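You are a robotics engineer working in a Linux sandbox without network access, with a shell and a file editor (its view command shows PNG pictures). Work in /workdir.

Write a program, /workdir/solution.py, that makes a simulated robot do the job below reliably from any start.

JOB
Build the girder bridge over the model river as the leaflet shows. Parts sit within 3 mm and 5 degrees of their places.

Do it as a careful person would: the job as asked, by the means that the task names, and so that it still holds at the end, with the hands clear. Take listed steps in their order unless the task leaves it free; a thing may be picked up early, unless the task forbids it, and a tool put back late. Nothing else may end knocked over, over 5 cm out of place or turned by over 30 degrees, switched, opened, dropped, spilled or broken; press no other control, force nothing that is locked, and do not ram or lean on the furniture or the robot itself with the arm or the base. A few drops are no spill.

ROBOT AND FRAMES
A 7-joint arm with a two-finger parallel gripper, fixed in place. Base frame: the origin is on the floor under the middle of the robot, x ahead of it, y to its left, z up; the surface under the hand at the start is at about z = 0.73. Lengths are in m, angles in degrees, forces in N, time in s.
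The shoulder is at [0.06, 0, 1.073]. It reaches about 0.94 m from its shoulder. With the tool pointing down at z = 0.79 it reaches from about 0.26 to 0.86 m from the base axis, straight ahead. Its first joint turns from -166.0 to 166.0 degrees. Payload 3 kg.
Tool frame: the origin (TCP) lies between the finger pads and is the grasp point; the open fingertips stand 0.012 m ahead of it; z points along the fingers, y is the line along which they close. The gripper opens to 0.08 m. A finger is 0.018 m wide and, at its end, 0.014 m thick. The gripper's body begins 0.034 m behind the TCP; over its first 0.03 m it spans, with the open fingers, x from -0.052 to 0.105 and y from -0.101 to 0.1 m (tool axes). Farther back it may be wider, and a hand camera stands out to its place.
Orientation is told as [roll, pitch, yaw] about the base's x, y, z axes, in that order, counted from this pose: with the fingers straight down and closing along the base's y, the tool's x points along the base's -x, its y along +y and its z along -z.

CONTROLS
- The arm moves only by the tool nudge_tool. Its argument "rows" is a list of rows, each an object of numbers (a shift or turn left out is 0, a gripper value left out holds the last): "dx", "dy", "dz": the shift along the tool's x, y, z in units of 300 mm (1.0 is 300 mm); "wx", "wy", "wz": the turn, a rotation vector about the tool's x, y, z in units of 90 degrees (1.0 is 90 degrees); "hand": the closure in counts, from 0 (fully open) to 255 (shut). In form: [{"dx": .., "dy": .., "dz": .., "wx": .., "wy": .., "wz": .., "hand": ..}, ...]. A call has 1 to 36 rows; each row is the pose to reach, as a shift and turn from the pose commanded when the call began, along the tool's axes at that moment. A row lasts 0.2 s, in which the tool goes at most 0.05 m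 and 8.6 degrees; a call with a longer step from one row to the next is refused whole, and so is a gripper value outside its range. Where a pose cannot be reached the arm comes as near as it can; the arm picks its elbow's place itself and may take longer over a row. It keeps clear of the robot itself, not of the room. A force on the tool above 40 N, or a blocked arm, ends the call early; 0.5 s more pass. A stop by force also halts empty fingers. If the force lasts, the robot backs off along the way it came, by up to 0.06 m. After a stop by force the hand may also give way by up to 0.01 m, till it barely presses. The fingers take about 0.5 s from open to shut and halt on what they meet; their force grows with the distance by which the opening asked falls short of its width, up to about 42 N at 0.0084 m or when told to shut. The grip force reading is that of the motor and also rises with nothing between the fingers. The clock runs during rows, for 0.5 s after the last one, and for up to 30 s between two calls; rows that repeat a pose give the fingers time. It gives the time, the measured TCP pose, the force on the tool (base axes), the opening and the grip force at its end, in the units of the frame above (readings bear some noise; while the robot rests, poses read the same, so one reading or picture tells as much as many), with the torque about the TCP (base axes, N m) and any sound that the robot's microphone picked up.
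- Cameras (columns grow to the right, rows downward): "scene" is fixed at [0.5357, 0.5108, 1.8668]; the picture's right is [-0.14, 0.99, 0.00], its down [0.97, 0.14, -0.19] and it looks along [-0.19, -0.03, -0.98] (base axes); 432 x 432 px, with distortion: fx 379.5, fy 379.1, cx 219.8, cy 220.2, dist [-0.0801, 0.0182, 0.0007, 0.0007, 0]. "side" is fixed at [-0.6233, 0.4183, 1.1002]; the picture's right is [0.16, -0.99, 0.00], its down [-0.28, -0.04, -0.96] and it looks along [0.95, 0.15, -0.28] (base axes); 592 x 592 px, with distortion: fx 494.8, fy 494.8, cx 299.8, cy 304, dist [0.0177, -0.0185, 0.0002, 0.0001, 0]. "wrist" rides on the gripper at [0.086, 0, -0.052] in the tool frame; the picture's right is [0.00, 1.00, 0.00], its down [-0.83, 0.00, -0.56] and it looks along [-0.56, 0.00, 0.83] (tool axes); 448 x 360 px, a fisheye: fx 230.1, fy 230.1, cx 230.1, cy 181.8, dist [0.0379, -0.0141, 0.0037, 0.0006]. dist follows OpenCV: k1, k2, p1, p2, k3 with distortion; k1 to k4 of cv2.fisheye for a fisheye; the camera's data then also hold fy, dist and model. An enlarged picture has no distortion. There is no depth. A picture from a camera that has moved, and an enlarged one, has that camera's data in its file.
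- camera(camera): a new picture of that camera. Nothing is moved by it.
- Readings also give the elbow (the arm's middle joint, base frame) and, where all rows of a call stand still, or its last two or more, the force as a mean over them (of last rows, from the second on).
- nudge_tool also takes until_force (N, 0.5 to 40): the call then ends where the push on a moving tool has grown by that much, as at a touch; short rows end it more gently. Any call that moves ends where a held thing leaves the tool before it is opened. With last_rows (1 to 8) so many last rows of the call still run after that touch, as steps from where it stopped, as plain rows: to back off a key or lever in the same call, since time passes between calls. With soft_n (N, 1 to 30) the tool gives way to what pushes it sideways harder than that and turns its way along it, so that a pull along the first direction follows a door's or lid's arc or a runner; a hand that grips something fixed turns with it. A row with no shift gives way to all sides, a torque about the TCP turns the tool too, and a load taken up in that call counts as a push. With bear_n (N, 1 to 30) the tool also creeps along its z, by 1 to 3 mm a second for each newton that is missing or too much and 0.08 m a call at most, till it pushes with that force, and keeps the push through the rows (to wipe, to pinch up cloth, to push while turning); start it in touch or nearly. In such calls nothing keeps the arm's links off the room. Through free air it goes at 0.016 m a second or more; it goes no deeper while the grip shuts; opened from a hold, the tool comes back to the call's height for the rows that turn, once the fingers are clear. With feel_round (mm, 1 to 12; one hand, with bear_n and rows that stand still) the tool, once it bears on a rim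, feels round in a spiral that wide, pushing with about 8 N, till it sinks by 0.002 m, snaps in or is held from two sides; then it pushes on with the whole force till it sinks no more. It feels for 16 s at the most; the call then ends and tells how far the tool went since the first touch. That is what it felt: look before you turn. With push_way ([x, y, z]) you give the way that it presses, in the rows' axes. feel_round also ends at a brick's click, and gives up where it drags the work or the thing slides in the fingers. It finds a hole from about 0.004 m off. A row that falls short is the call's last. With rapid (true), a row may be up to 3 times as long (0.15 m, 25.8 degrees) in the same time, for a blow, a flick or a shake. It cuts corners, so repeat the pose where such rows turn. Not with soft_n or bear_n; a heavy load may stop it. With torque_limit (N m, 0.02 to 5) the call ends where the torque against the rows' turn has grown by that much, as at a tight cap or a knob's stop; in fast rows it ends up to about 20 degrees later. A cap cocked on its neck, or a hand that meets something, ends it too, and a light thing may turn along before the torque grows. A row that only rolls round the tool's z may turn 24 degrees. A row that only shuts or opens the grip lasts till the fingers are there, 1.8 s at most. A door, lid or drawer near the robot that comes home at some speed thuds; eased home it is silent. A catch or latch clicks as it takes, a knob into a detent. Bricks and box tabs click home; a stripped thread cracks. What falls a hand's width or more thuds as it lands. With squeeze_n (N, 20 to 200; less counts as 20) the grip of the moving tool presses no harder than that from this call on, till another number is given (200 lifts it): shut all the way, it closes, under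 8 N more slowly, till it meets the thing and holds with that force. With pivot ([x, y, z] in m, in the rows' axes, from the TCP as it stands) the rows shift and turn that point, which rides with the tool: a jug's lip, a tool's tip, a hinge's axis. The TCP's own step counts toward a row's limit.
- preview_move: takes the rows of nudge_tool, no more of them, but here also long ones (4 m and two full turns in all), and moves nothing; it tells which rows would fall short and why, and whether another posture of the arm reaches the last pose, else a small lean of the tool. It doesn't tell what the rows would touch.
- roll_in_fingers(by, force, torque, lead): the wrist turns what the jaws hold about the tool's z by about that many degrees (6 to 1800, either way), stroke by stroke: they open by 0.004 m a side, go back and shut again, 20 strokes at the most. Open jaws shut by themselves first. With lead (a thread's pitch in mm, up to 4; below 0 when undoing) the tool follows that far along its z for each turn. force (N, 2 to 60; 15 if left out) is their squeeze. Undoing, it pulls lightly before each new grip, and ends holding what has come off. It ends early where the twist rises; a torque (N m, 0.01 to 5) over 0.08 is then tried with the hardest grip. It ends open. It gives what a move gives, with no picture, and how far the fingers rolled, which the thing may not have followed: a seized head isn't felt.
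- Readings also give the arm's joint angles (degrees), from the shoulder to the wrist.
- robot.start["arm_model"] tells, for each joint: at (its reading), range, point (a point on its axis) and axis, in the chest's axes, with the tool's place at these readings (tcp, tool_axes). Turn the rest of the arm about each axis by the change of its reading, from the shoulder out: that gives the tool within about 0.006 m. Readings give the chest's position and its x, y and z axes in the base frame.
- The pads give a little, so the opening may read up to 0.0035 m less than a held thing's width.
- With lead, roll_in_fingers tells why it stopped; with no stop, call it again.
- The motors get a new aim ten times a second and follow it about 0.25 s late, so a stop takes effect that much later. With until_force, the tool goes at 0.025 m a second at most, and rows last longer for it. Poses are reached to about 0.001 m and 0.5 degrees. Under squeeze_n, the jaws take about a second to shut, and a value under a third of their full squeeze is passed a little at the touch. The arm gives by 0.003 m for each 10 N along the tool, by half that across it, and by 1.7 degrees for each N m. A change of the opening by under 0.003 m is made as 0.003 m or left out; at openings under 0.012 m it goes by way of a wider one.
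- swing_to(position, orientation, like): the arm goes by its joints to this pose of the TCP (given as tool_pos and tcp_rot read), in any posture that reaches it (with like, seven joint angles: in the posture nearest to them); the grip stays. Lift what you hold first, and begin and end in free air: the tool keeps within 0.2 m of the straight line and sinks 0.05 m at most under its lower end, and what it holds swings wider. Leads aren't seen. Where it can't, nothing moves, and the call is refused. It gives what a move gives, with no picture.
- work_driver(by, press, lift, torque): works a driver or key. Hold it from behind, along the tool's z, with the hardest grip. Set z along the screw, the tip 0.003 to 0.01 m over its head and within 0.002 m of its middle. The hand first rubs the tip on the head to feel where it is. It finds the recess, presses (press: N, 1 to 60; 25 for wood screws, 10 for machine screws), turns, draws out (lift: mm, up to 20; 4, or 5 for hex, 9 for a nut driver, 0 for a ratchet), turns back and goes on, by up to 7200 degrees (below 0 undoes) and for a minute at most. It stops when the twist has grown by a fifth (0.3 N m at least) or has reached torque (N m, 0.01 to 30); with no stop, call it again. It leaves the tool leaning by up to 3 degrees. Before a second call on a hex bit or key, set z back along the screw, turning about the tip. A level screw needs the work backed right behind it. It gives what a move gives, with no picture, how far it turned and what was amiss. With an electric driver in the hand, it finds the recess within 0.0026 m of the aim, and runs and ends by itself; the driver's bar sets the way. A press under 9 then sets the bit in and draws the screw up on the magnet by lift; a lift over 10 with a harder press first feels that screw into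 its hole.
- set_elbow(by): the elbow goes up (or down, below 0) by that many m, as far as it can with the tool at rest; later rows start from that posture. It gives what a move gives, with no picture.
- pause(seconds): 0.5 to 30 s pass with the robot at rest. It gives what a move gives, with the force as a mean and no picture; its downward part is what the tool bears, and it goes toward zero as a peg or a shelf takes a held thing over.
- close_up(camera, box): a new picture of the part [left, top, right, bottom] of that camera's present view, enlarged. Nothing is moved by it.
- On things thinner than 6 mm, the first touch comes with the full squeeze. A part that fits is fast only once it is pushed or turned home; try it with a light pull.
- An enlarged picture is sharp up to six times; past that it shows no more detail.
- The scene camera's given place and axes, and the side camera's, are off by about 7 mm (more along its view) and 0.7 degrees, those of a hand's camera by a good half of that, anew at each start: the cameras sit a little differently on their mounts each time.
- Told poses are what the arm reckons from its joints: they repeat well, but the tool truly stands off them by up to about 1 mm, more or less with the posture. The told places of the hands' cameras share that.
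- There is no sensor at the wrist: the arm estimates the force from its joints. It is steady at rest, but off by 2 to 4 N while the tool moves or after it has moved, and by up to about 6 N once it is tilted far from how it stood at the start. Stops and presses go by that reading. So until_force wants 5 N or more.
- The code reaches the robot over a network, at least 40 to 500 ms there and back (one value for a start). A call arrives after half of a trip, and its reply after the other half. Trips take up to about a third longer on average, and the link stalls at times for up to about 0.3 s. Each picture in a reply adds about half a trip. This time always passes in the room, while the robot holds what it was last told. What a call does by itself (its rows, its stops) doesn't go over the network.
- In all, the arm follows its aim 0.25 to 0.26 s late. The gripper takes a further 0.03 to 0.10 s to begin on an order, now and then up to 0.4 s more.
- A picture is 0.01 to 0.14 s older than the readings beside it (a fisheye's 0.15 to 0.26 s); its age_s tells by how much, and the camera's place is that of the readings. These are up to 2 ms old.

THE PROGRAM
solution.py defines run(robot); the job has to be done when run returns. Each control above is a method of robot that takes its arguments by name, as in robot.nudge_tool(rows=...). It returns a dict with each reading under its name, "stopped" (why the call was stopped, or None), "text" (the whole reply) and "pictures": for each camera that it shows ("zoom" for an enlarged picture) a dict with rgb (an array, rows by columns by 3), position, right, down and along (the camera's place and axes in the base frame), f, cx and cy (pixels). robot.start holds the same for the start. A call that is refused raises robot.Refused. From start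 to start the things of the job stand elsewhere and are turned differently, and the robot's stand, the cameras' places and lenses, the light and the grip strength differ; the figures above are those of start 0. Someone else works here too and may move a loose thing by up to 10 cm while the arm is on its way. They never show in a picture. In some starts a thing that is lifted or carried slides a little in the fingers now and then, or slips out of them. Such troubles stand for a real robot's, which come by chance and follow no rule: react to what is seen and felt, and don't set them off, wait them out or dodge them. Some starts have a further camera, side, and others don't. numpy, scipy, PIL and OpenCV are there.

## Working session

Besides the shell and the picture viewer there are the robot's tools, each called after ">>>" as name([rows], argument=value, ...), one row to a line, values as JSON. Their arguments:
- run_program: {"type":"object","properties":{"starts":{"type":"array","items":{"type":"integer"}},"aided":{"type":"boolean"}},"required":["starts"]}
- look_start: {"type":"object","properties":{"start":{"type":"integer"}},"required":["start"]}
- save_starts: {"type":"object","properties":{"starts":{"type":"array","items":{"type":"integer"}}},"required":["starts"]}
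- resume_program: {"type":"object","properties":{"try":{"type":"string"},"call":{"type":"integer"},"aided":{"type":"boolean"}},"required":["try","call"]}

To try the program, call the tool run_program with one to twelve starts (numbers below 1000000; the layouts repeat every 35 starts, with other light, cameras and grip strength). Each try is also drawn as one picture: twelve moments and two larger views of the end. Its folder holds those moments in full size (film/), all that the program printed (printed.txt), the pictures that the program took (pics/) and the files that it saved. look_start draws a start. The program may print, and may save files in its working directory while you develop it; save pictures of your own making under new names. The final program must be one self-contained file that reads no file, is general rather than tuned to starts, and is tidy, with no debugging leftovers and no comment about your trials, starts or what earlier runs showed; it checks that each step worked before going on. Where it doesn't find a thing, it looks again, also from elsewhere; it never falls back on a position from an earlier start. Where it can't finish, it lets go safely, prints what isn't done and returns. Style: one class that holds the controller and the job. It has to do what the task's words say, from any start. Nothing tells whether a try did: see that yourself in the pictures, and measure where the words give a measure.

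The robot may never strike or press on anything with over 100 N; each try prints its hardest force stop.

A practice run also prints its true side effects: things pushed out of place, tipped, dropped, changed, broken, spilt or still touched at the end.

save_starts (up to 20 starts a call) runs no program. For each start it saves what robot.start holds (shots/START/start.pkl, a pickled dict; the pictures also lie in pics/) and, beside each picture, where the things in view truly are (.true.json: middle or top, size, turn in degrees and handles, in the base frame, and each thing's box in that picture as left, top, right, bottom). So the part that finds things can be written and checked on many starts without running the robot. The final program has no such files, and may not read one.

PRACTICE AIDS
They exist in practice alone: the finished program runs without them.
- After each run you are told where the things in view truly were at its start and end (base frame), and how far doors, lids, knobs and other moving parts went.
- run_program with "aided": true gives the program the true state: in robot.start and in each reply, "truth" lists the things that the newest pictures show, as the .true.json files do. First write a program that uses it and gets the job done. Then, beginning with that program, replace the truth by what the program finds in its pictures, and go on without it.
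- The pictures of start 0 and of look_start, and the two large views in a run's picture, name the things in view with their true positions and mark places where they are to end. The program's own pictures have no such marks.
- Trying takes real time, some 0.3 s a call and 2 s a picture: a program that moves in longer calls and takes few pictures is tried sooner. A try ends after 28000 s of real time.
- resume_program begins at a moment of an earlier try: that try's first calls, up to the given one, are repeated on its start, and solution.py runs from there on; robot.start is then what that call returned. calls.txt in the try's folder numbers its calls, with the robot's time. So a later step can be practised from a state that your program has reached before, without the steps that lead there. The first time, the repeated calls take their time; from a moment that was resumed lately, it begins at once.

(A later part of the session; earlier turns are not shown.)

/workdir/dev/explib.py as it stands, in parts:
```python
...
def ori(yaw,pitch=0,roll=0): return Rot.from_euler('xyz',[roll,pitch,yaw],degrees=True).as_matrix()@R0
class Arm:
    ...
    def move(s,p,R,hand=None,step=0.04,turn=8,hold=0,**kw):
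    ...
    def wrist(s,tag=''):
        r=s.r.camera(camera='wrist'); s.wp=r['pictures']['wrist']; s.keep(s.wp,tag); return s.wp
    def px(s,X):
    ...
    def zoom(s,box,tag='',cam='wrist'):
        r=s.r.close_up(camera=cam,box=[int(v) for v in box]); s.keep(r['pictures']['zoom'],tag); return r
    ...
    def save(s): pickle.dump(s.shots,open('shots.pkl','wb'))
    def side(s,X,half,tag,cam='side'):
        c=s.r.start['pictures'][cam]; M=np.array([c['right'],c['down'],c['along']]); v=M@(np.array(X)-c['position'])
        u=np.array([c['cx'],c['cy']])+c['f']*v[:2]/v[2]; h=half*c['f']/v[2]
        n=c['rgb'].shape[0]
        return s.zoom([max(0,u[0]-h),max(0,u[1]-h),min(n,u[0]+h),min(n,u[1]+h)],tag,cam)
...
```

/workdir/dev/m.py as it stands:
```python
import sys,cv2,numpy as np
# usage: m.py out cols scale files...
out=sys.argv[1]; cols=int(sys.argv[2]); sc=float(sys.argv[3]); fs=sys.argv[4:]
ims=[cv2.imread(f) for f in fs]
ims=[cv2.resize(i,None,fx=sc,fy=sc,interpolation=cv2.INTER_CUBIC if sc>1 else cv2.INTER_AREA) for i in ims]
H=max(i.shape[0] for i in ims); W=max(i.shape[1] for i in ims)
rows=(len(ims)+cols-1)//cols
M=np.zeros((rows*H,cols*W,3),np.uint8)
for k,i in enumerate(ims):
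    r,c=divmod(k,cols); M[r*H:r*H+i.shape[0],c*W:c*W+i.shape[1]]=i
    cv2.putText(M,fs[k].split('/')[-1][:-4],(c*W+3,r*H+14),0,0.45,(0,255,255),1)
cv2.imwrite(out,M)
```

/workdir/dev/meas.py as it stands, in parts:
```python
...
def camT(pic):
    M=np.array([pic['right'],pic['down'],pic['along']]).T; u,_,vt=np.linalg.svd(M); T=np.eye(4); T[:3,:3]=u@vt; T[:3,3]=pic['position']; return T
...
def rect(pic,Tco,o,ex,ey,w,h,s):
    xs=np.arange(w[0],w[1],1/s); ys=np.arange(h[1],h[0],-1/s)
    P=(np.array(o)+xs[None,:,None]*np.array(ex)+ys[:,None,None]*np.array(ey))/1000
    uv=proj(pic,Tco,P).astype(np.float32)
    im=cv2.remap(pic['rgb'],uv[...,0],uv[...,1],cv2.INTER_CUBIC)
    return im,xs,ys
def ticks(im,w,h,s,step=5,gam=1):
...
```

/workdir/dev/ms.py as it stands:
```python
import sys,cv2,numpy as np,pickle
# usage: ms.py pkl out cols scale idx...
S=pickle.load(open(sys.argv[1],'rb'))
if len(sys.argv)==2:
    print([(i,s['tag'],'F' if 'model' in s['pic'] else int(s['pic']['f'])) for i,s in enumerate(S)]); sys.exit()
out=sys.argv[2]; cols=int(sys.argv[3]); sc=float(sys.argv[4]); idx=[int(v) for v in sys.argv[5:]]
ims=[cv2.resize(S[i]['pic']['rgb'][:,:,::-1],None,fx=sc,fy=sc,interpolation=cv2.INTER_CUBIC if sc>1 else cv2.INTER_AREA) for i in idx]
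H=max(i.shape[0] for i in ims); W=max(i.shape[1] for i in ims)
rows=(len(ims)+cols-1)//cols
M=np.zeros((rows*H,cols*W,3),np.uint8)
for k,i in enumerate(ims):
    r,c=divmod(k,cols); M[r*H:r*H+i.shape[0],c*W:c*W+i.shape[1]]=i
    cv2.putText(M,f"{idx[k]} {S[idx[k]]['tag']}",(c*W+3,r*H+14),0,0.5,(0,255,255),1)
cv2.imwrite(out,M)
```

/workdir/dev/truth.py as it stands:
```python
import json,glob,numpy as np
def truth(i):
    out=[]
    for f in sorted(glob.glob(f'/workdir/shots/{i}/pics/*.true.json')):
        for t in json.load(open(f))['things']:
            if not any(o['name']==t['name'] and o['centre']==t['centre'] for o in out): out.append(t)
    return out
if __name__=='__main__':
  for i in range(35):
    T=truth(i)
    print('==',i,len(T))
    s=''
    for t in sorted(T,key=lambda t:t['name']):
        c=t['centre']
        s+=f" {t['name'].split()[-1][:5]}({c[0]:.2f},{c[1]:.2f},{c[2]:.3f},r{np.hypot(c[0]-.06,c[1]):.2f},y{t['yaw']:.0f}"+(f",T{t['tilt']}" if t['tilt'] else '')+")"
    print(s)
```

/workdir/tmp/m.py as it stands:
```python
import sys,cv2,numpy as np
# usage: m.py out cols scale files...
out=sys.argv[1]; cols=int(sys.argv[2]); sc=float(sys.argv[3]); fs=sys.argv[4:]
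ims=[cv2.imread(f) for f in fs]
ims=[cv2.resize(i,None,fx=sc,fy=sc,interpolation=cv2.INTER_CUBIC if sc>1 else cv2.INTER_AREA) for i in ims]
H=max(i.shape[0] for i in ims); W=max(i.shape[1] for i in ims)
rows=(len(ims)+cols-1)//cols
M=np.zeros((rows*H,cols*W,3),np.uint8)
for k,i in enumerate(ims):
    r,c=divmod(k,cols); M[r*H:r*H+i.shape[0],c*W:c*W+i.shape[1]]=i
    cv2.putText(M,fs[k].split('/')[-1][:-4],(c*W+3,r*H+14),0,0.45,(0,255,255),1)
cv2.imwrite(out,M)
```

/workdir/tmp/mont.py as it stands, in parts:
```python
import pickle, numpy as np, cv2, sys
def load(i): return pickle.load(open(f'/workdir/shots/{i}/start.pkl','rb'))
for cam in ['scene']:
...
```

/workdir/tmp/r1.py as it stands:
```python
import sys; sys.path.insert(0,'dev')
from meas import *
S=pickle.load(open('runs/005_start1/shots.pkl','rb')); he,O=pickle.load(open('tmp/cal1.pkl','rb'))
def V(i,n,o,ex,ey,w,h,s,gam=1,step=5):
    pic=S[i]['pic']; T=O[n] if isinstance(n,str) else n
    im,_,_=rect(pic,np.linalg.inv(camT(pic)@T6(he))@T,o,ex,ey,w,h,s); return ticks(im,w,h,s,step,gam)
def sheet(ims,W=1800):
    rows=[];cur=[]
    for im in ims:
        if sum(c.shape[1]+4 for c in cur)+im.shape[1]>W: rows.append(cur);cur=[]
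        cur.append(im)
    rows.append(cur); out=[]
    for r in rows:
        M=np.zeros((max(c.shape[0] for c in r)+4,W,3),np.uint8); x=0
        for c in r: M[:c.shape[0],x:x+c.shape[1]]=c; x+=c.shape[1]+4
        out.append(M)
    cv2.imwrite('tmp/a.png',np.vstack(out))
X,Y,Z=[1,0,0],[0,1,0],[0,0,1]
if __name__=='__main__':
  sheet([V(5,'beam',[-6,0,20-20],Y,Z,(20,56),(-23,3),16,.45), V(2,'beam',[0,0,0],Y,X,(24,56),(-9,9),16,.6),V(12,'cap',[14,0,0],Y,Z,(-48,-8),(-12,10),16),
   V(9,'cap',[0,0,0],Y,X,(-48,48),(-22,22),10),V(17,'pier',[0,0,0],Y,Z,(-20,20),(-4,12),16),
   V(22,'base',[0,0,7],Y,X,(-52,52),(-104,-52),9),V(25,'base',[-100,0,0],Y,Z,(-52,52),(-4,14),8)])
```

```bash
cd /workdir; grep -E "^(over|down|shut|lift|show|put|open)" runs/006_start1/printed.txt | cut -c1-150 | head -12; python3 dev/ms.py runs/006_start1/shots.pkl; python3 dev/ms.py runs/006_start1/shots.pkl tmp/a.png 4 0.75 0 1 2 3 8 9 10 15 16 17 22 23 24 25 26 27
```

```text
over 10.2 [0.3145, 0.72, 0.7958] [-0.1, 0.2, 134.0] F [2.3, 1.5, -0.1] w 0.0301 0.1 None err [-0.5  0.  -0.2] [-0.07 -0.21  0.  ]
down 12.0 [0.3152, 0.7202, 0.7661] [-0.1, 0.2, 134.0] F [0.9, 1.4, -0.2] w 0.0301 0.1 None err [0.2 0.2 0.1] [-0.07 -0.21  0.  ]
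shut 13.1 [0.315, 0.7202, 0.7659] [-0.1, 0.1, 134.0] F [0.9, 1.5, -0.1] w 0.0059 29.0 None err [ 0.   0.2 -0.1] [-0.   -0.14  0.  ]
lift 14.7 [0.3155, 0.7198, 0.7863] [-0.1, 0.1, 134.0] F [2.7, 1.1, -1.7] w 0.0059 29.3 None err [ 0.5 -0.2  0.3] [-0.   -0.14  0.  ]
show 19.4 [0.1604, 0.6001, 0.98] [-0.2, -0.1, 60.1] F [2.4, 1.1, -0.6] w 0.0059 29.2 None err [0.4 0.1 0. ] [-0.01 -0.22  0.06]
put 31.5 [0.315, 0.72, 0.7657] [0.0, 0.1, 133.7] F [-0.2, 0.0, 5.1] w 0.0059 29.2 None err [0.  0.  2.7] [-0.07 -0.07 -0.3 ]
open 32.9 [0.3151, 0.72, 0.7657] [0.0, 0.1, 133.7] F [0.8, 2.2, -0.6] w 0.0301 0.0 None err [0.1 0.  2.7] [-0.07 -0.07 -0.3 ]
over 37.2 [0.285, 0.691, 0.7966] [0.0, 0.0, 134.2] F [1.9, 1.5, -2.0] w 0.0301 0.0 None err [ 0.   0.  -0.4] [0.  0.  0.2]
down 38.8 [0.2846, 0.6905, 0.767] [0.0, 0.0, 134.2] F [1.2, 0.3, -1.1] w 0.0301 0.1 None err [-0.4 -0.5  0. ] [0.  0.  0.2]
shut 40.0 [0.2847, 0.6905, 0.7672] [0.0, 0.0, 134.2] F [1.2, 0.4, -0.2] w 0.0049 29.0 None err [-0.3 -0.5  0.2] [0.  0.  0.2]
lift 41.6 [0.285, 0.6918, 0.787] [0.0, 0.1, 134.2] F [1.2, 1.7, -0.7] w 0.0049 29.1 None err [0.  0.8 0. ] [-0.07 -0.07  0.2 ]
show 46.2 [0.1604, 0.5998, 0.9803] [0.2, 0.2, 60.2] F [0.9, 1.9, -0.5] w 0.0049 29.2 None err [ 0.4 -0.2  0.3] [-0.07  0.27  0.16]
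[(0, 'hand_y', 1363), (1, 'hand_y', 2752), (2, 'hand_x', 1031), (3, 'hand_x', 3983), (4, 'girder_over', 216), (5, 'girder_down', 216), (6, 'girder', 'F'), (7, 'girder_held', 216), (8, 'girder', 1391), (9, 'girder', 4022), (10, 'girder_end', 4022), (11, 'rail_over', 216), (12, 'rail_down', 216), (13, 'rail', 'F'), (14, 'rail_held', 216), (15, 'rail', 1391), (16, 'rail', 4022), (17, 'rail_end', 4022), (18, 'track_over', 216), (19, 'track_down', 216), (20, 'track', 'F'), (21, 'track_held', 216), (22, 'track', 1391), (23, 'track', 4022), (24, 'track_end', 4022), (25, 'track', 1391), (26, 'track', 3638), (27, 'track', 1391)]
```

View /workdir/tmp/a.png

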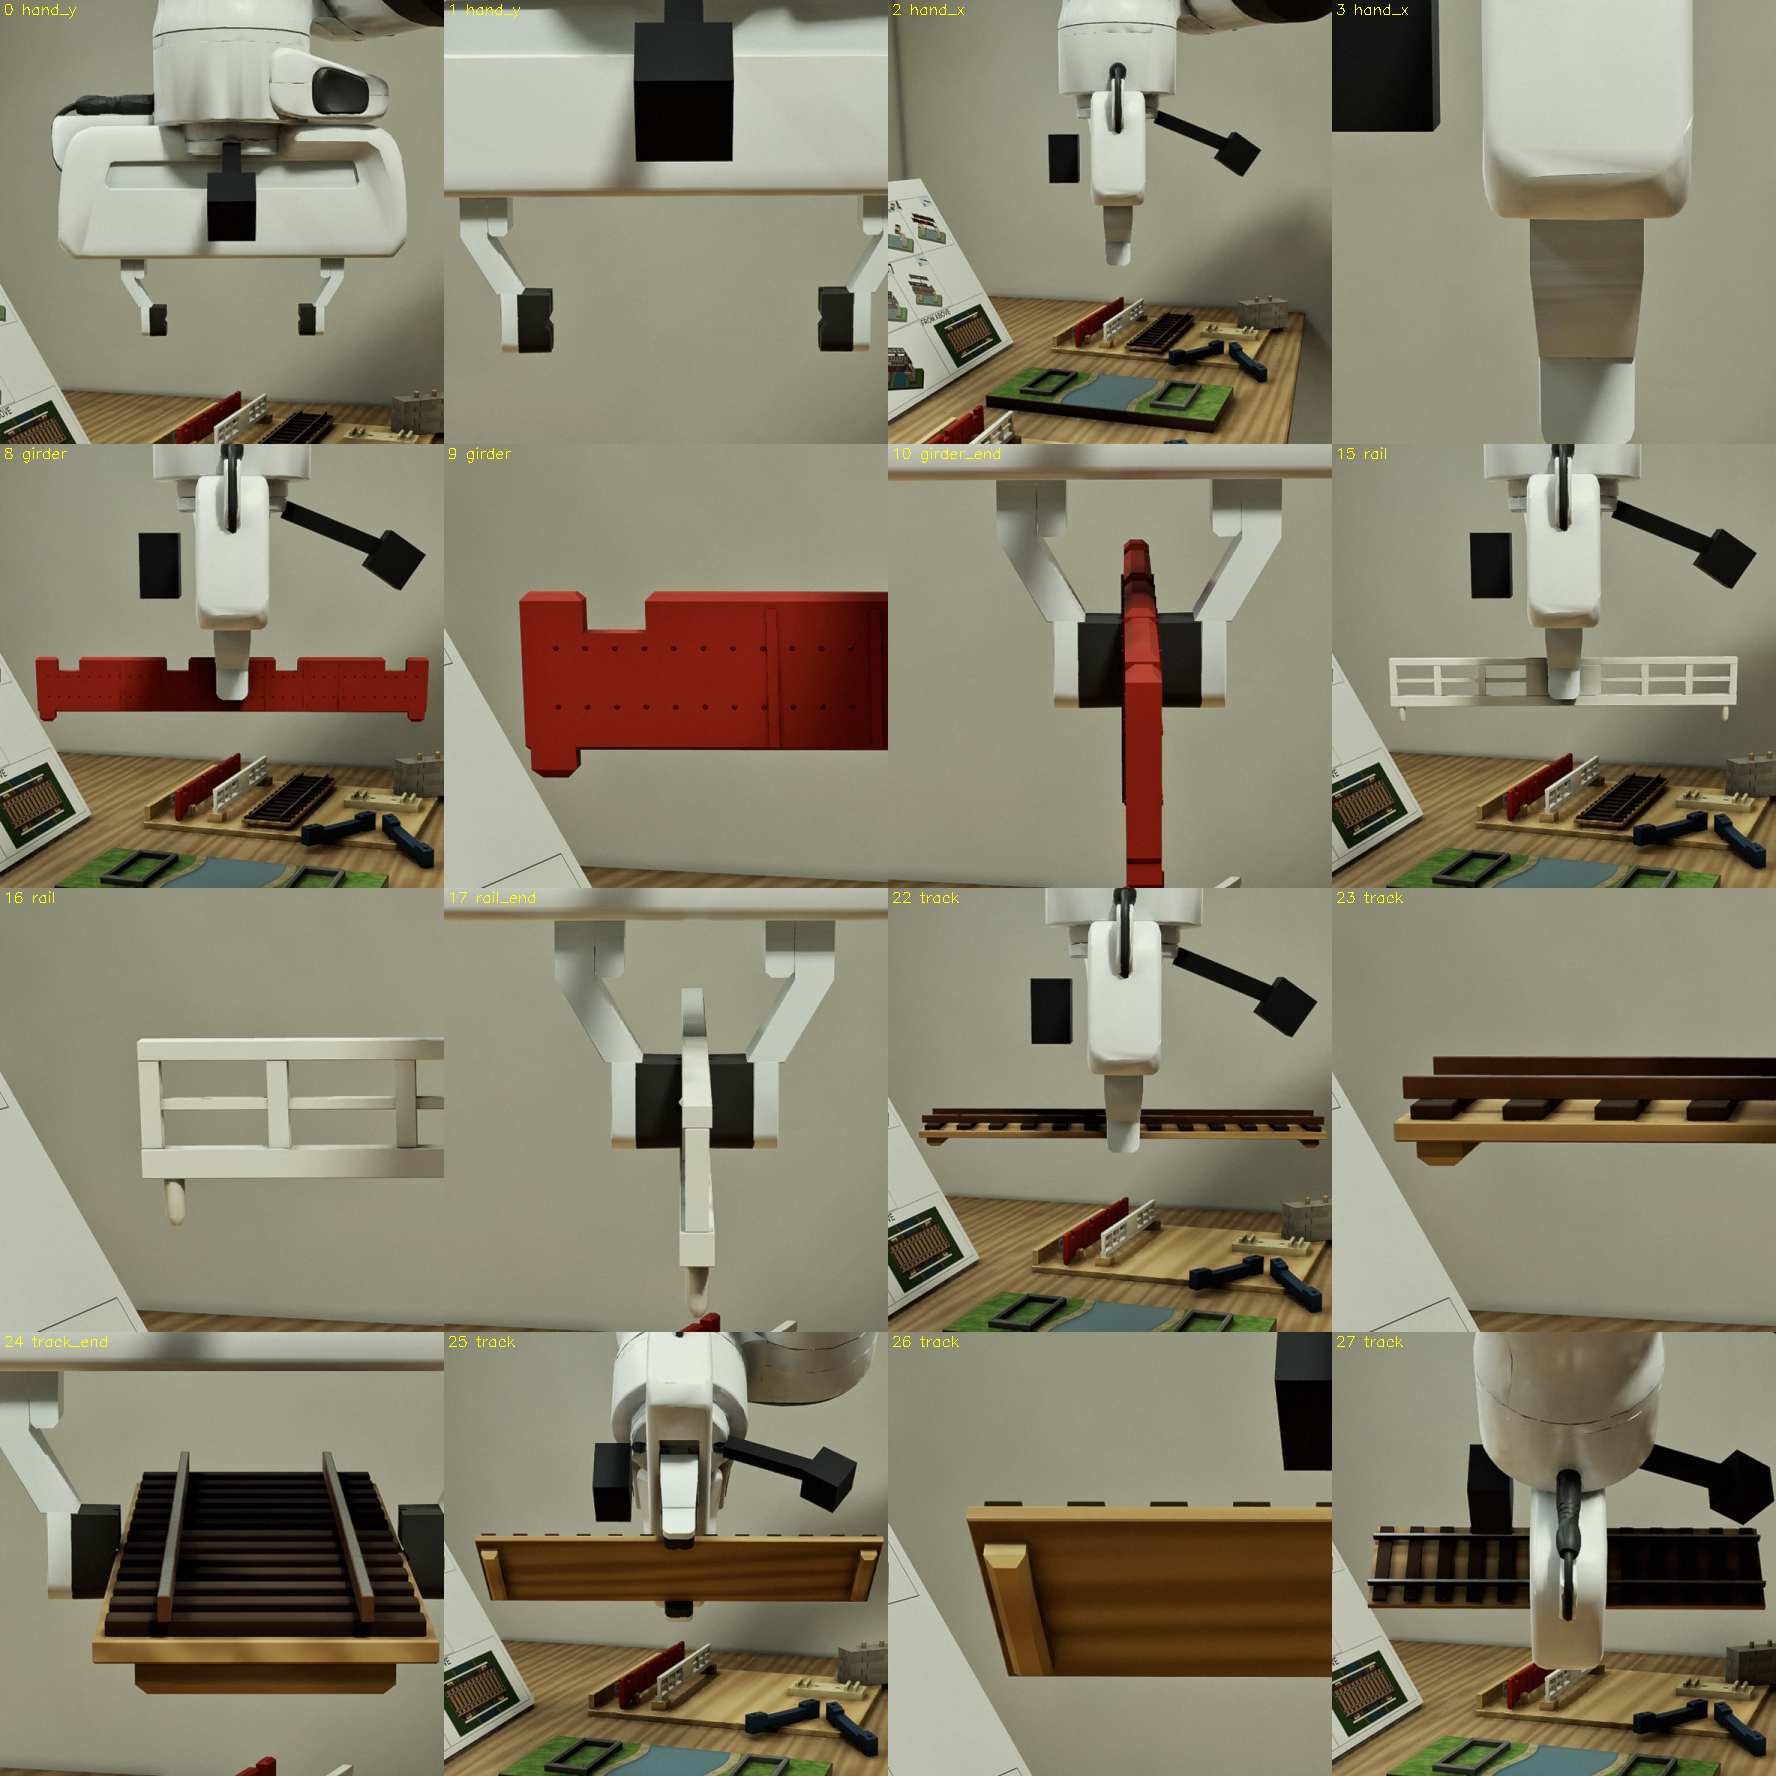

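```bash
cd /workdir; cat > tmp/r2.py <<'E'
import sys; sys.path.insert(0,'dev'); sys.path.insert(0,'tmp')
from meas import *
from r1 import sheet
S=pickle.load(open('runs/006_start1/shots.pkl','rb'))
def tool(i):
    T=np.eye(4); T[:3,:3]=S[i]['R']; T[:3,3]=S[i]['p']; return T
def back(i,uv,axis,val,d=np.zeros(3)):
    pic=S[i]['pic']; C=camT(pic); C[:3,3]+=C[:3,:3]@d; T=np.linalg.inv(tool(i))@C
    r=T[:3,:3]@np.r_[(np.array(uv)-[pic['cx'],pic['cy']])/pic['f'],1]; t=(val/1000-T[axis,3])/r[axis]; return (T[:3,3]+t*r)*1000
def m(i,x,y): return np.array([x%444,y%444])/.75
# girder ends and finger tip -> camera shift
def res(d):
    a=back(8,m(8,36,659),1,3,d); b=back(8,m(8,429.5,659),1,3,d); tip=back(8,m(8,232,700),1,17,d)
    return [abs(a[0]-b[0])-230,tip[0],tip[2]-12]
d=least_squares(res,np.zeros(3),x_scale=1e-3).x; print(d, np.linalg.inv(tool(8))@np.r_[S[8]['pic']['position'],1])
def V(i,o,ex,ey,w,h,s,gam=1,step=5):
    pic=S[i]['pic']; C=camT(pic); C[:3,3]+=C[:3,:3]@d
    im,_,_=rect(pic,np.linalg.inv(C)@tool(i),o,ex,ey,w,h,s); return ticks(im,w,h,s,step,gam)
X,Y,Z=[1,0,0],[0,1,0],[0,0,-1]
if __name__=='__main__':
  sheet([V(9,[0,3,0],X,Z,(-120,-55),(-32,13),9),V(16,[0,3,0],X,Z,(-108,-40),(-32,13),9),V(23,[0,29,0],X,Z,(-120,-62),(-18,10),9),
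   V(8,[0,3,0],X,Z,(-120,120),(-32,13),3.7,step=10),V(15,[0,3,0],X,Z,(-120,120),(-32,13),3.7,step=10),
   V(24,[115,0,0],Y,Z,(-34,34),(-18,10),9),V(17,[102,0,0],Y,Z,(-10,10),(-32,13),7),V(10,[9,0,0],Y,Z,(-32,32),(-15,38),6)])
E
python3 tmp/r2.py
```

```text
[-0.00577645 -0.00492385 -0.00334584] [-4.44420023e-04  6.12443997e-01 -7.72376378e-02  1.00000000e+00]
```

View /workdir/tmp/a.png

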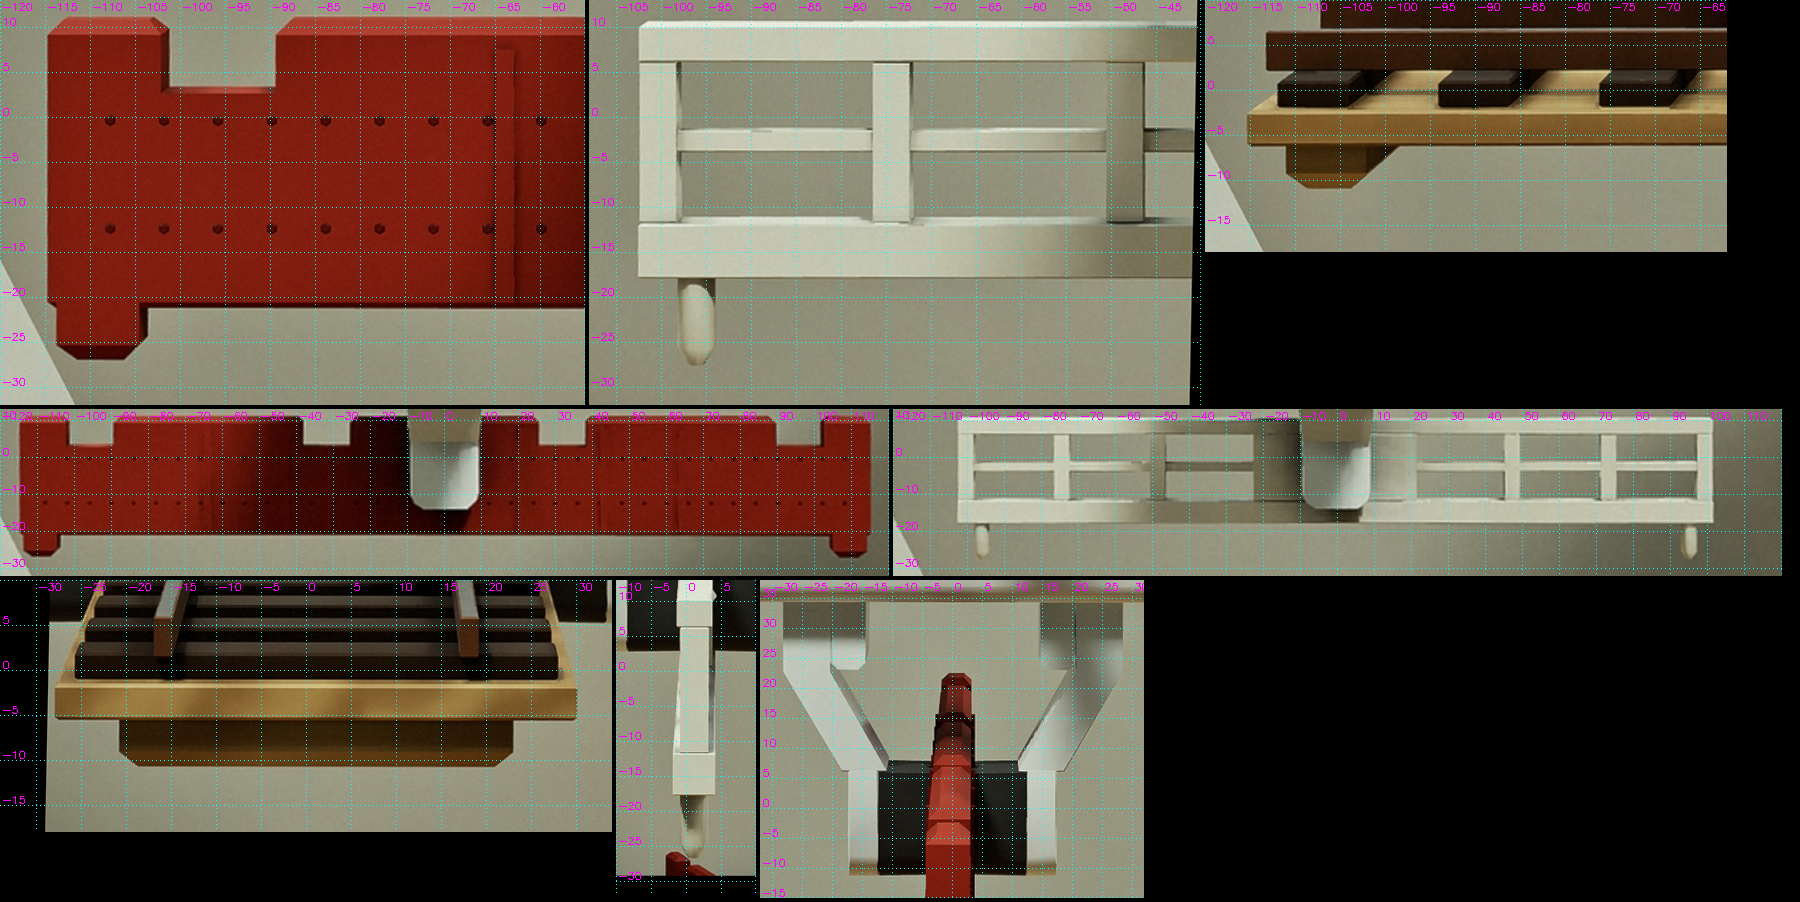

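```bash
cd /workdir
cat > tmp/room.py <<'E'
import pickle,numpy as np,cv2,sys
sys.path.insert(0,'dev'); from truth import truth
ims=[]
for i in [0,3,6,13,16,20,26,10]:
    c=pickle.load(open(f'shots/{i}/start.pkl','rb'))['pictures']['scene']; T=truth(i)
    a=np.radians(np.mean([t['yaw'] for t in T if 'girder' in t['name']]))
    u=np.arange(-.8,1.0,.004); v=np.arange(1.3,-.3,-.004); U,V=np.meshgrid(u,v)
    P=np.stack([.06+U*np.cos(a)-V*np.sin(a),U*np.sin(a)+V*np.cos(a),U*0+.73],-1).reshape(-1,3)
    M=np.array([c['right'],c['down'],c['along']]); K=np.array([[c['f'],0,c['cx']],[0,c['fy'],c['cy']],[0,0,1]])
    uv=cv2.projectPoints((P-c['position'])@M.T,np.zeros(3),np.zeros(3),K,c['dist'])[0].reshape(*U.shape,2).astype(np.float32)
    im=cv2.remap(c['rgb'],uv[...,0],uv[...,1],cv2.INTER_LINEAR)
    for x in np.arange(-.6,1,.2): im[::3,int((x+.8)/.004+.5)]=(0,255,255); cv2.putText(im,f'{x:.1f}',(int((x+.8)/.004),12),0,.35,(255,0,255))
    for y in np.arange(-.2,1.3,.2): im[int((1.3-y)/.004+.5),::3]=(0,255,255); cv2.putText(im,f'{y:.1f}',(2,int((1.3-y)/.004)),0,.35,(255,0,255))
    cv2.putText(im,str(i),(30,35),0,.7,(255,255,0),2); ims.append(im)
cv2.imwrite('tmp/a.png',np.vstack([np.hstack(ims[j*4:j*4+4]) for j in range(2)])[:,:,::-1])
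E
python3 tmp/room.py
```

```text
(no output)
```

View /workdir/tmp/a.png

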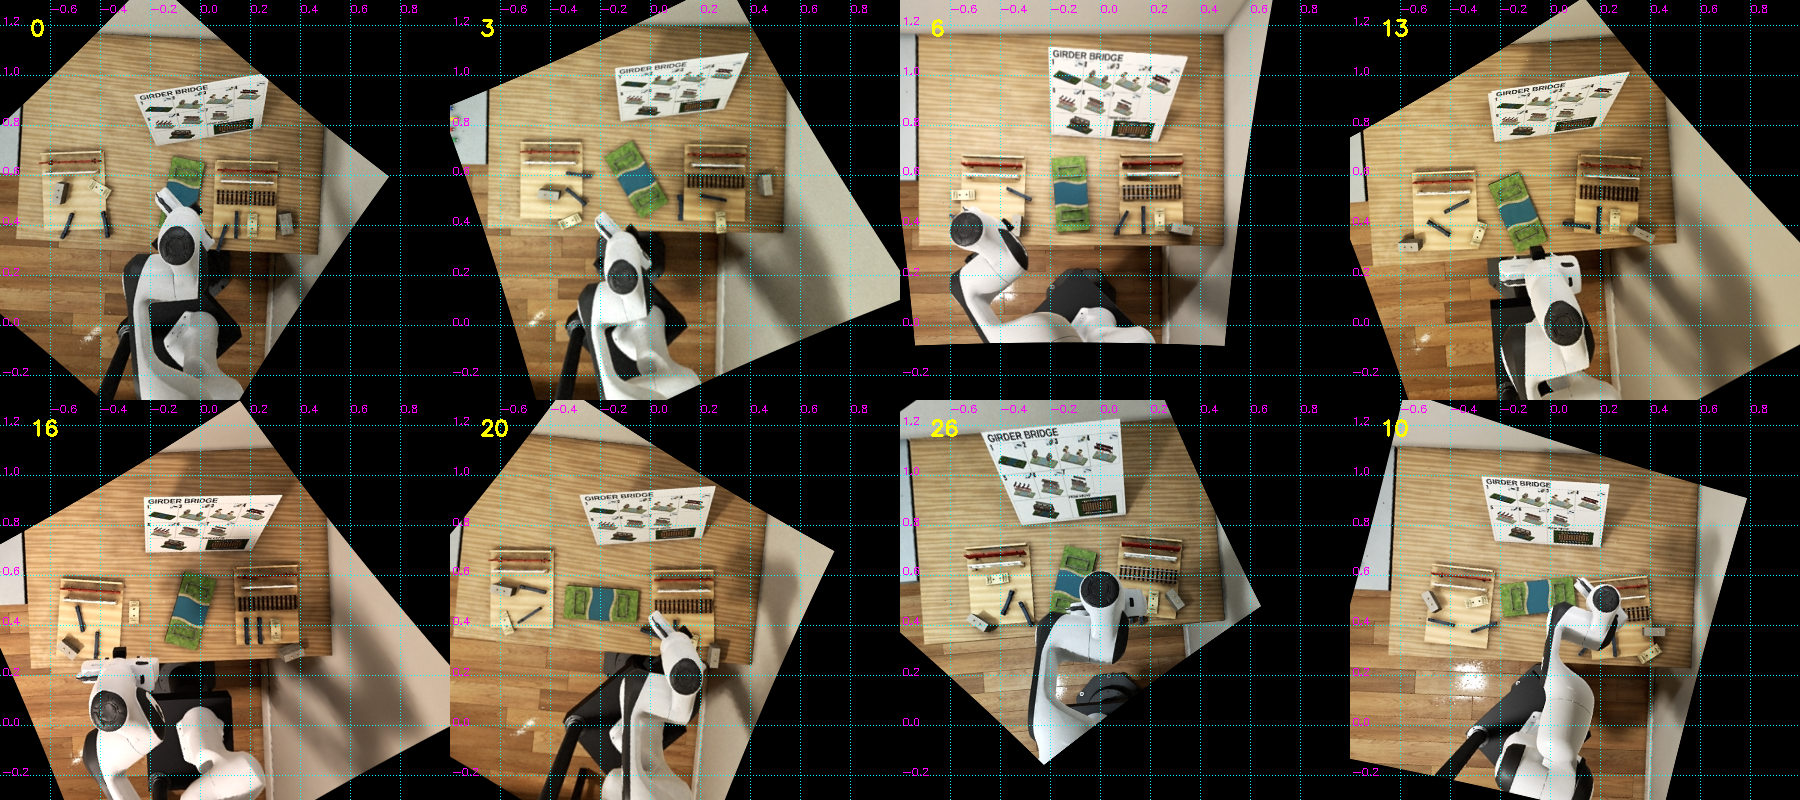

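```bash
cd /workdir; cat dev/explib.py > solution.py; cat >> solution.py <<'E'
def run(robot):
    a=Arm(robot); T=robot.start['truth']
    g=[t for t in T if t['name']=='track deck'][0]; th=np.radians(g['yaw']); ex=np.array([np.cos(th),np.sin(th),0]); ey=np.array([-ex[1],ex[0],0])
    if ex[0]<-.5: ex,ey=-ex,-ey
    X=np.array(g['centre'])+ex*.15-ey*.25; yaw=np.degrees(np.arctan2(ex[1],ex[0]))
    a.move([X[0],X[1],1.0],ori(yaw),hold=2); a.wrist('wall'); a.zoom([60,0,400,300],'wall')
    a.move([X[0],X[1],.85],ori(yaw+90),hold=2); a.wrist('wall'); a.zoom([0,0,300,300],'wall')
    a.side(X+ex*.15,.3,'wall','scene'); a.side(X+ex*.15+ey*.6,.3,'wall','scene')
    a.save()
E
```

```text
(no output)
```

>>> run_program(starts=[3], aided=true)

```text
start 3: the program ran to its end; ended at 8 s after 8 calls; force stops 0; side effects: none; picture: runs/007_start3/film.png
truly, at the start (base frame, m): river base middle [0.427, 0.447, 0.742], turned -103.0 degrees; stone pier middle [0.142, 0.646, 0.765], turned -140.0 degrees; pier cap middle [0.119, 0.512, 0.745], turned -109.0 degrees; plate girder middle [0.259, 0.764, 0.757], turned -44.0 degrees; cross beam middle [0.276, 0.621, 0.748], turned -142.0 degrees; cross beam middle [0.206, 0.565, 0.748], turned 6.0 degrees; bridge railing middle [0.23, 0.734, 0.758], turned -44.0 degrees; stone pier middle [0.785, 0.079, 0.757], turned 143.0 degrees; pier cap middle [0.553, 0.086, 0.746], turned -38.0 degrees; plate girder middle [0.728, 0.297, 0.757], turned -45.0 degrees; cross beam middle [0.599, 0.179, 0.748], turned 35.0 degrees; cross beam middle [0.476, 0.24, 0.736], turned 135.0 degrees; bridge railing middle [0.699, 0.267, 0.758], turned -45.0 degrees; track deck middle [0.653, 0.221, 0.747], turned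 -45.0 degrees; bridge parts board middle [0.178, 0.681, 0.743], turned -44.0 degrees
truly, at the end (base frame, m): river base middle [0.427, 0.447, 0.742], turned -103.0 degrees; stone pier middle [0.142, 0.646, 0.765], turned -140.0 degrees; pier cap middle [0.119, 0.512, 0.745], turned -109.0 degrees; plate girder middle [0.259, 0.764, 0.757], turned -44.0 degrees; cross beam middle [0.276, 0.621, 0.748], turned -142.0 degrees; cross beam middle [0.206, 0.565, 0.748], turned 6.0 degrees; bridge railing middle [0.23, 0.734, 0.758], turned -44.0 degrees; stone pier middle [0.785, 0.079, 0.757], turned 143.0 degrees; pier cap middle [0.553, 0.086, 0.746], turned -38.0 degrees; plate girder middle [0.728, 0.297, 0.757], turned -45.0 degrees; cross beam middle [0.599, 0.179, 0.748], turned 35.0 degrees; cross beam middle [0.476, 0.24, 0.736], turned 135.0 degrees; bridge railing middle [0.699, 0.267, 0.758], turned -45.0 degrees; track deck middle [0.653, 0.221, 0.747], turned -45.0 degrees; bridge deck board middle [0.646, 0.215, 0.743], turned -45.0 degrees
```

```bash
cd /workdir; python3 dev/ms.py runs/007_start3/shots.pkl tmp/a.png 3 0.9 0 1 2 3 4 5
```

```text
(no output)
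```

View /workdir/tmp/a.png

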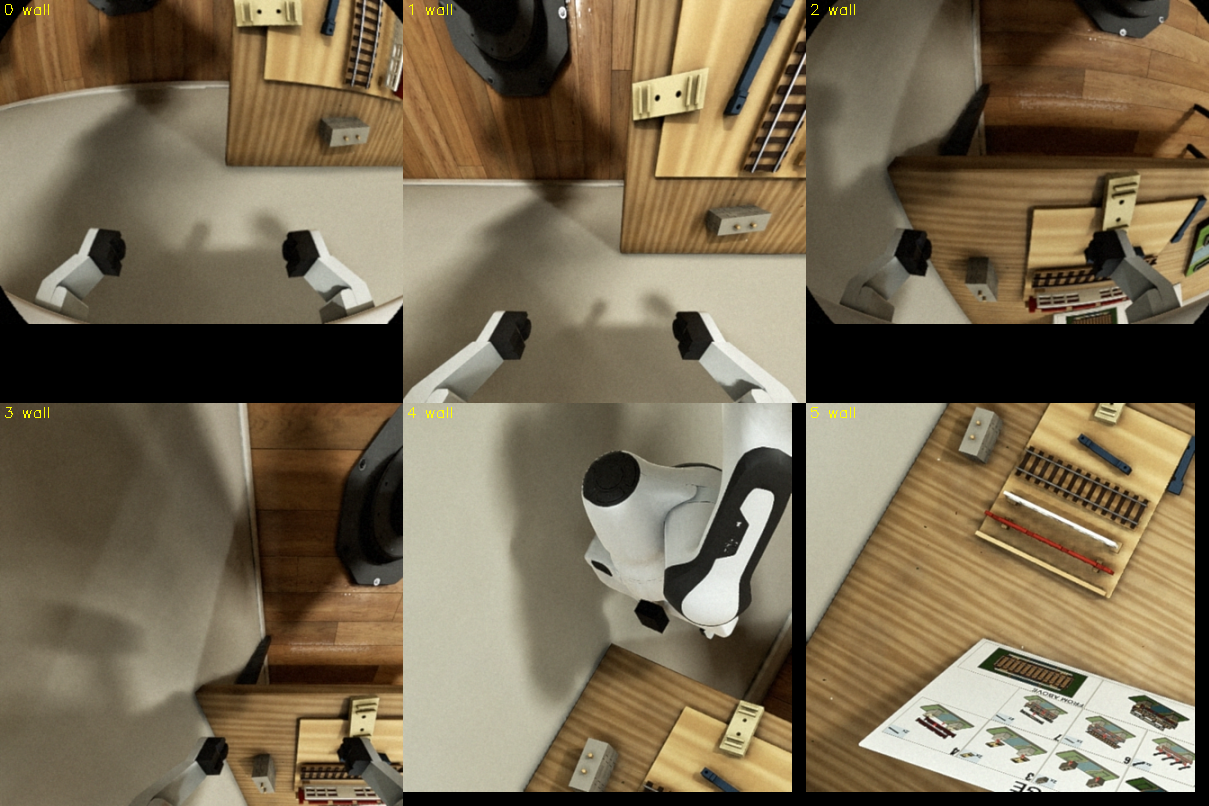

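```bash
cd /workdir; python3 - <<'E'
import sys; sys.path.insert(0,'dev')
from meas import *
S=pickle.load(open('runs/007_start3/shots.pkl','rb'))
ex=np.array([.7071,-.7071,0]); ey=np.array([.7071,.7071,0])
def back(i,x,y,z):
    pic=S[i]['pic']; uv=np.array([x%403,y%403])/.9; C=camT(pic); r=C[:3,:3]@np.r_[(uv-[pic['cx'],pic['cy']])/pic['f'],1]; P=C[:3,3]+r*(z-C[2,3])/r[2]; return (P@ex).round(3),(P@ey).round(3)
print('floor line',back(1,420,179,0),back(1,610,181,0),'skirt top',back(1,420,184,.08))
print('table edge',back(1,622,253,.73),back(1,800,254,.73),'front',back(1,627,10,.73))
print('floor line2',back(3,248,420,0),back(3,266,630,0))
print('pier',np.array([.785,.079,0])@ex,'board',np.array([.646,.215,0])@ex)
E
```

```text
floor line (np.float64(0.576), np.float64(-0.71)) (np.float64(0.587), np.float64(0.398)) skirt top (np.float64(0.586), np.float64(-0.644))
table edge (np.float64(0.594), np.float64(0.407)) (np.float64(0.597), np.float64(0.821)) front (np.float64(0.247), np.float64(0.393))
floor line2 (np.float64(0.586), np.float64(-0.233)) (np.float64(0.582), np.float64(0.441))
pier 0.4992126 board 0.3047601
```

```bash
cd /workdir
cat dev/explib.py > solution.py; cat >> solution.py <<'E'
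def run(robot):
    a=Arm(robot); T={}
    def note(r):
        for t in r['truth']: T[(t['name'],round(t['centre'][0],2),round(t['centre'][1],2))]=t
        a.shots[-1]['truth']=r['truth']
    note(a.zoom([0,0,432,432],'scene','scene'))
    L=list(T.values()); b=[t for t in L if t['name']=='river base'][0]
    def az(X): return np.degrees(np.arctan2(X[1],X[0]-.06))
    def over(X,tag,wide):
        X=np.array([X[0]-.06,X[1]]); r=np.linalg.norm(X); X=X*min(r,.62)/r; R=Rot.from_euler('z',az([X[0]+.06,X[1]]),degrees=True).as_matrix()@ori(0,22)
        p=np.array([X[0]+.06,X[1],1.13])-R@[.086,0,-.052]
        a.move(p,R,hold=2); a.wp=dict(robot.start['pictures']['wrist'])
        note(a.zoom([110,10,350,250],tag))
        if wide: note(a.zoom([30,10,430,300],tag+'_wide'))
    a.move([a.p[0],a.p[1],1.06],a.R)
    over(b['centre'],'base',True)
    for g in sorted([t for t in L if 'girder' in t['name']],key=lambda t:-az(t['centre'])):
        th=np.radians(g['yaw']); ey=np.array([-np.sin(th),np.cos(th),0]); over(np.array(g['centre'])-ey*.16,'board',True)
    a.save()
E
```

```text
(no output)
```

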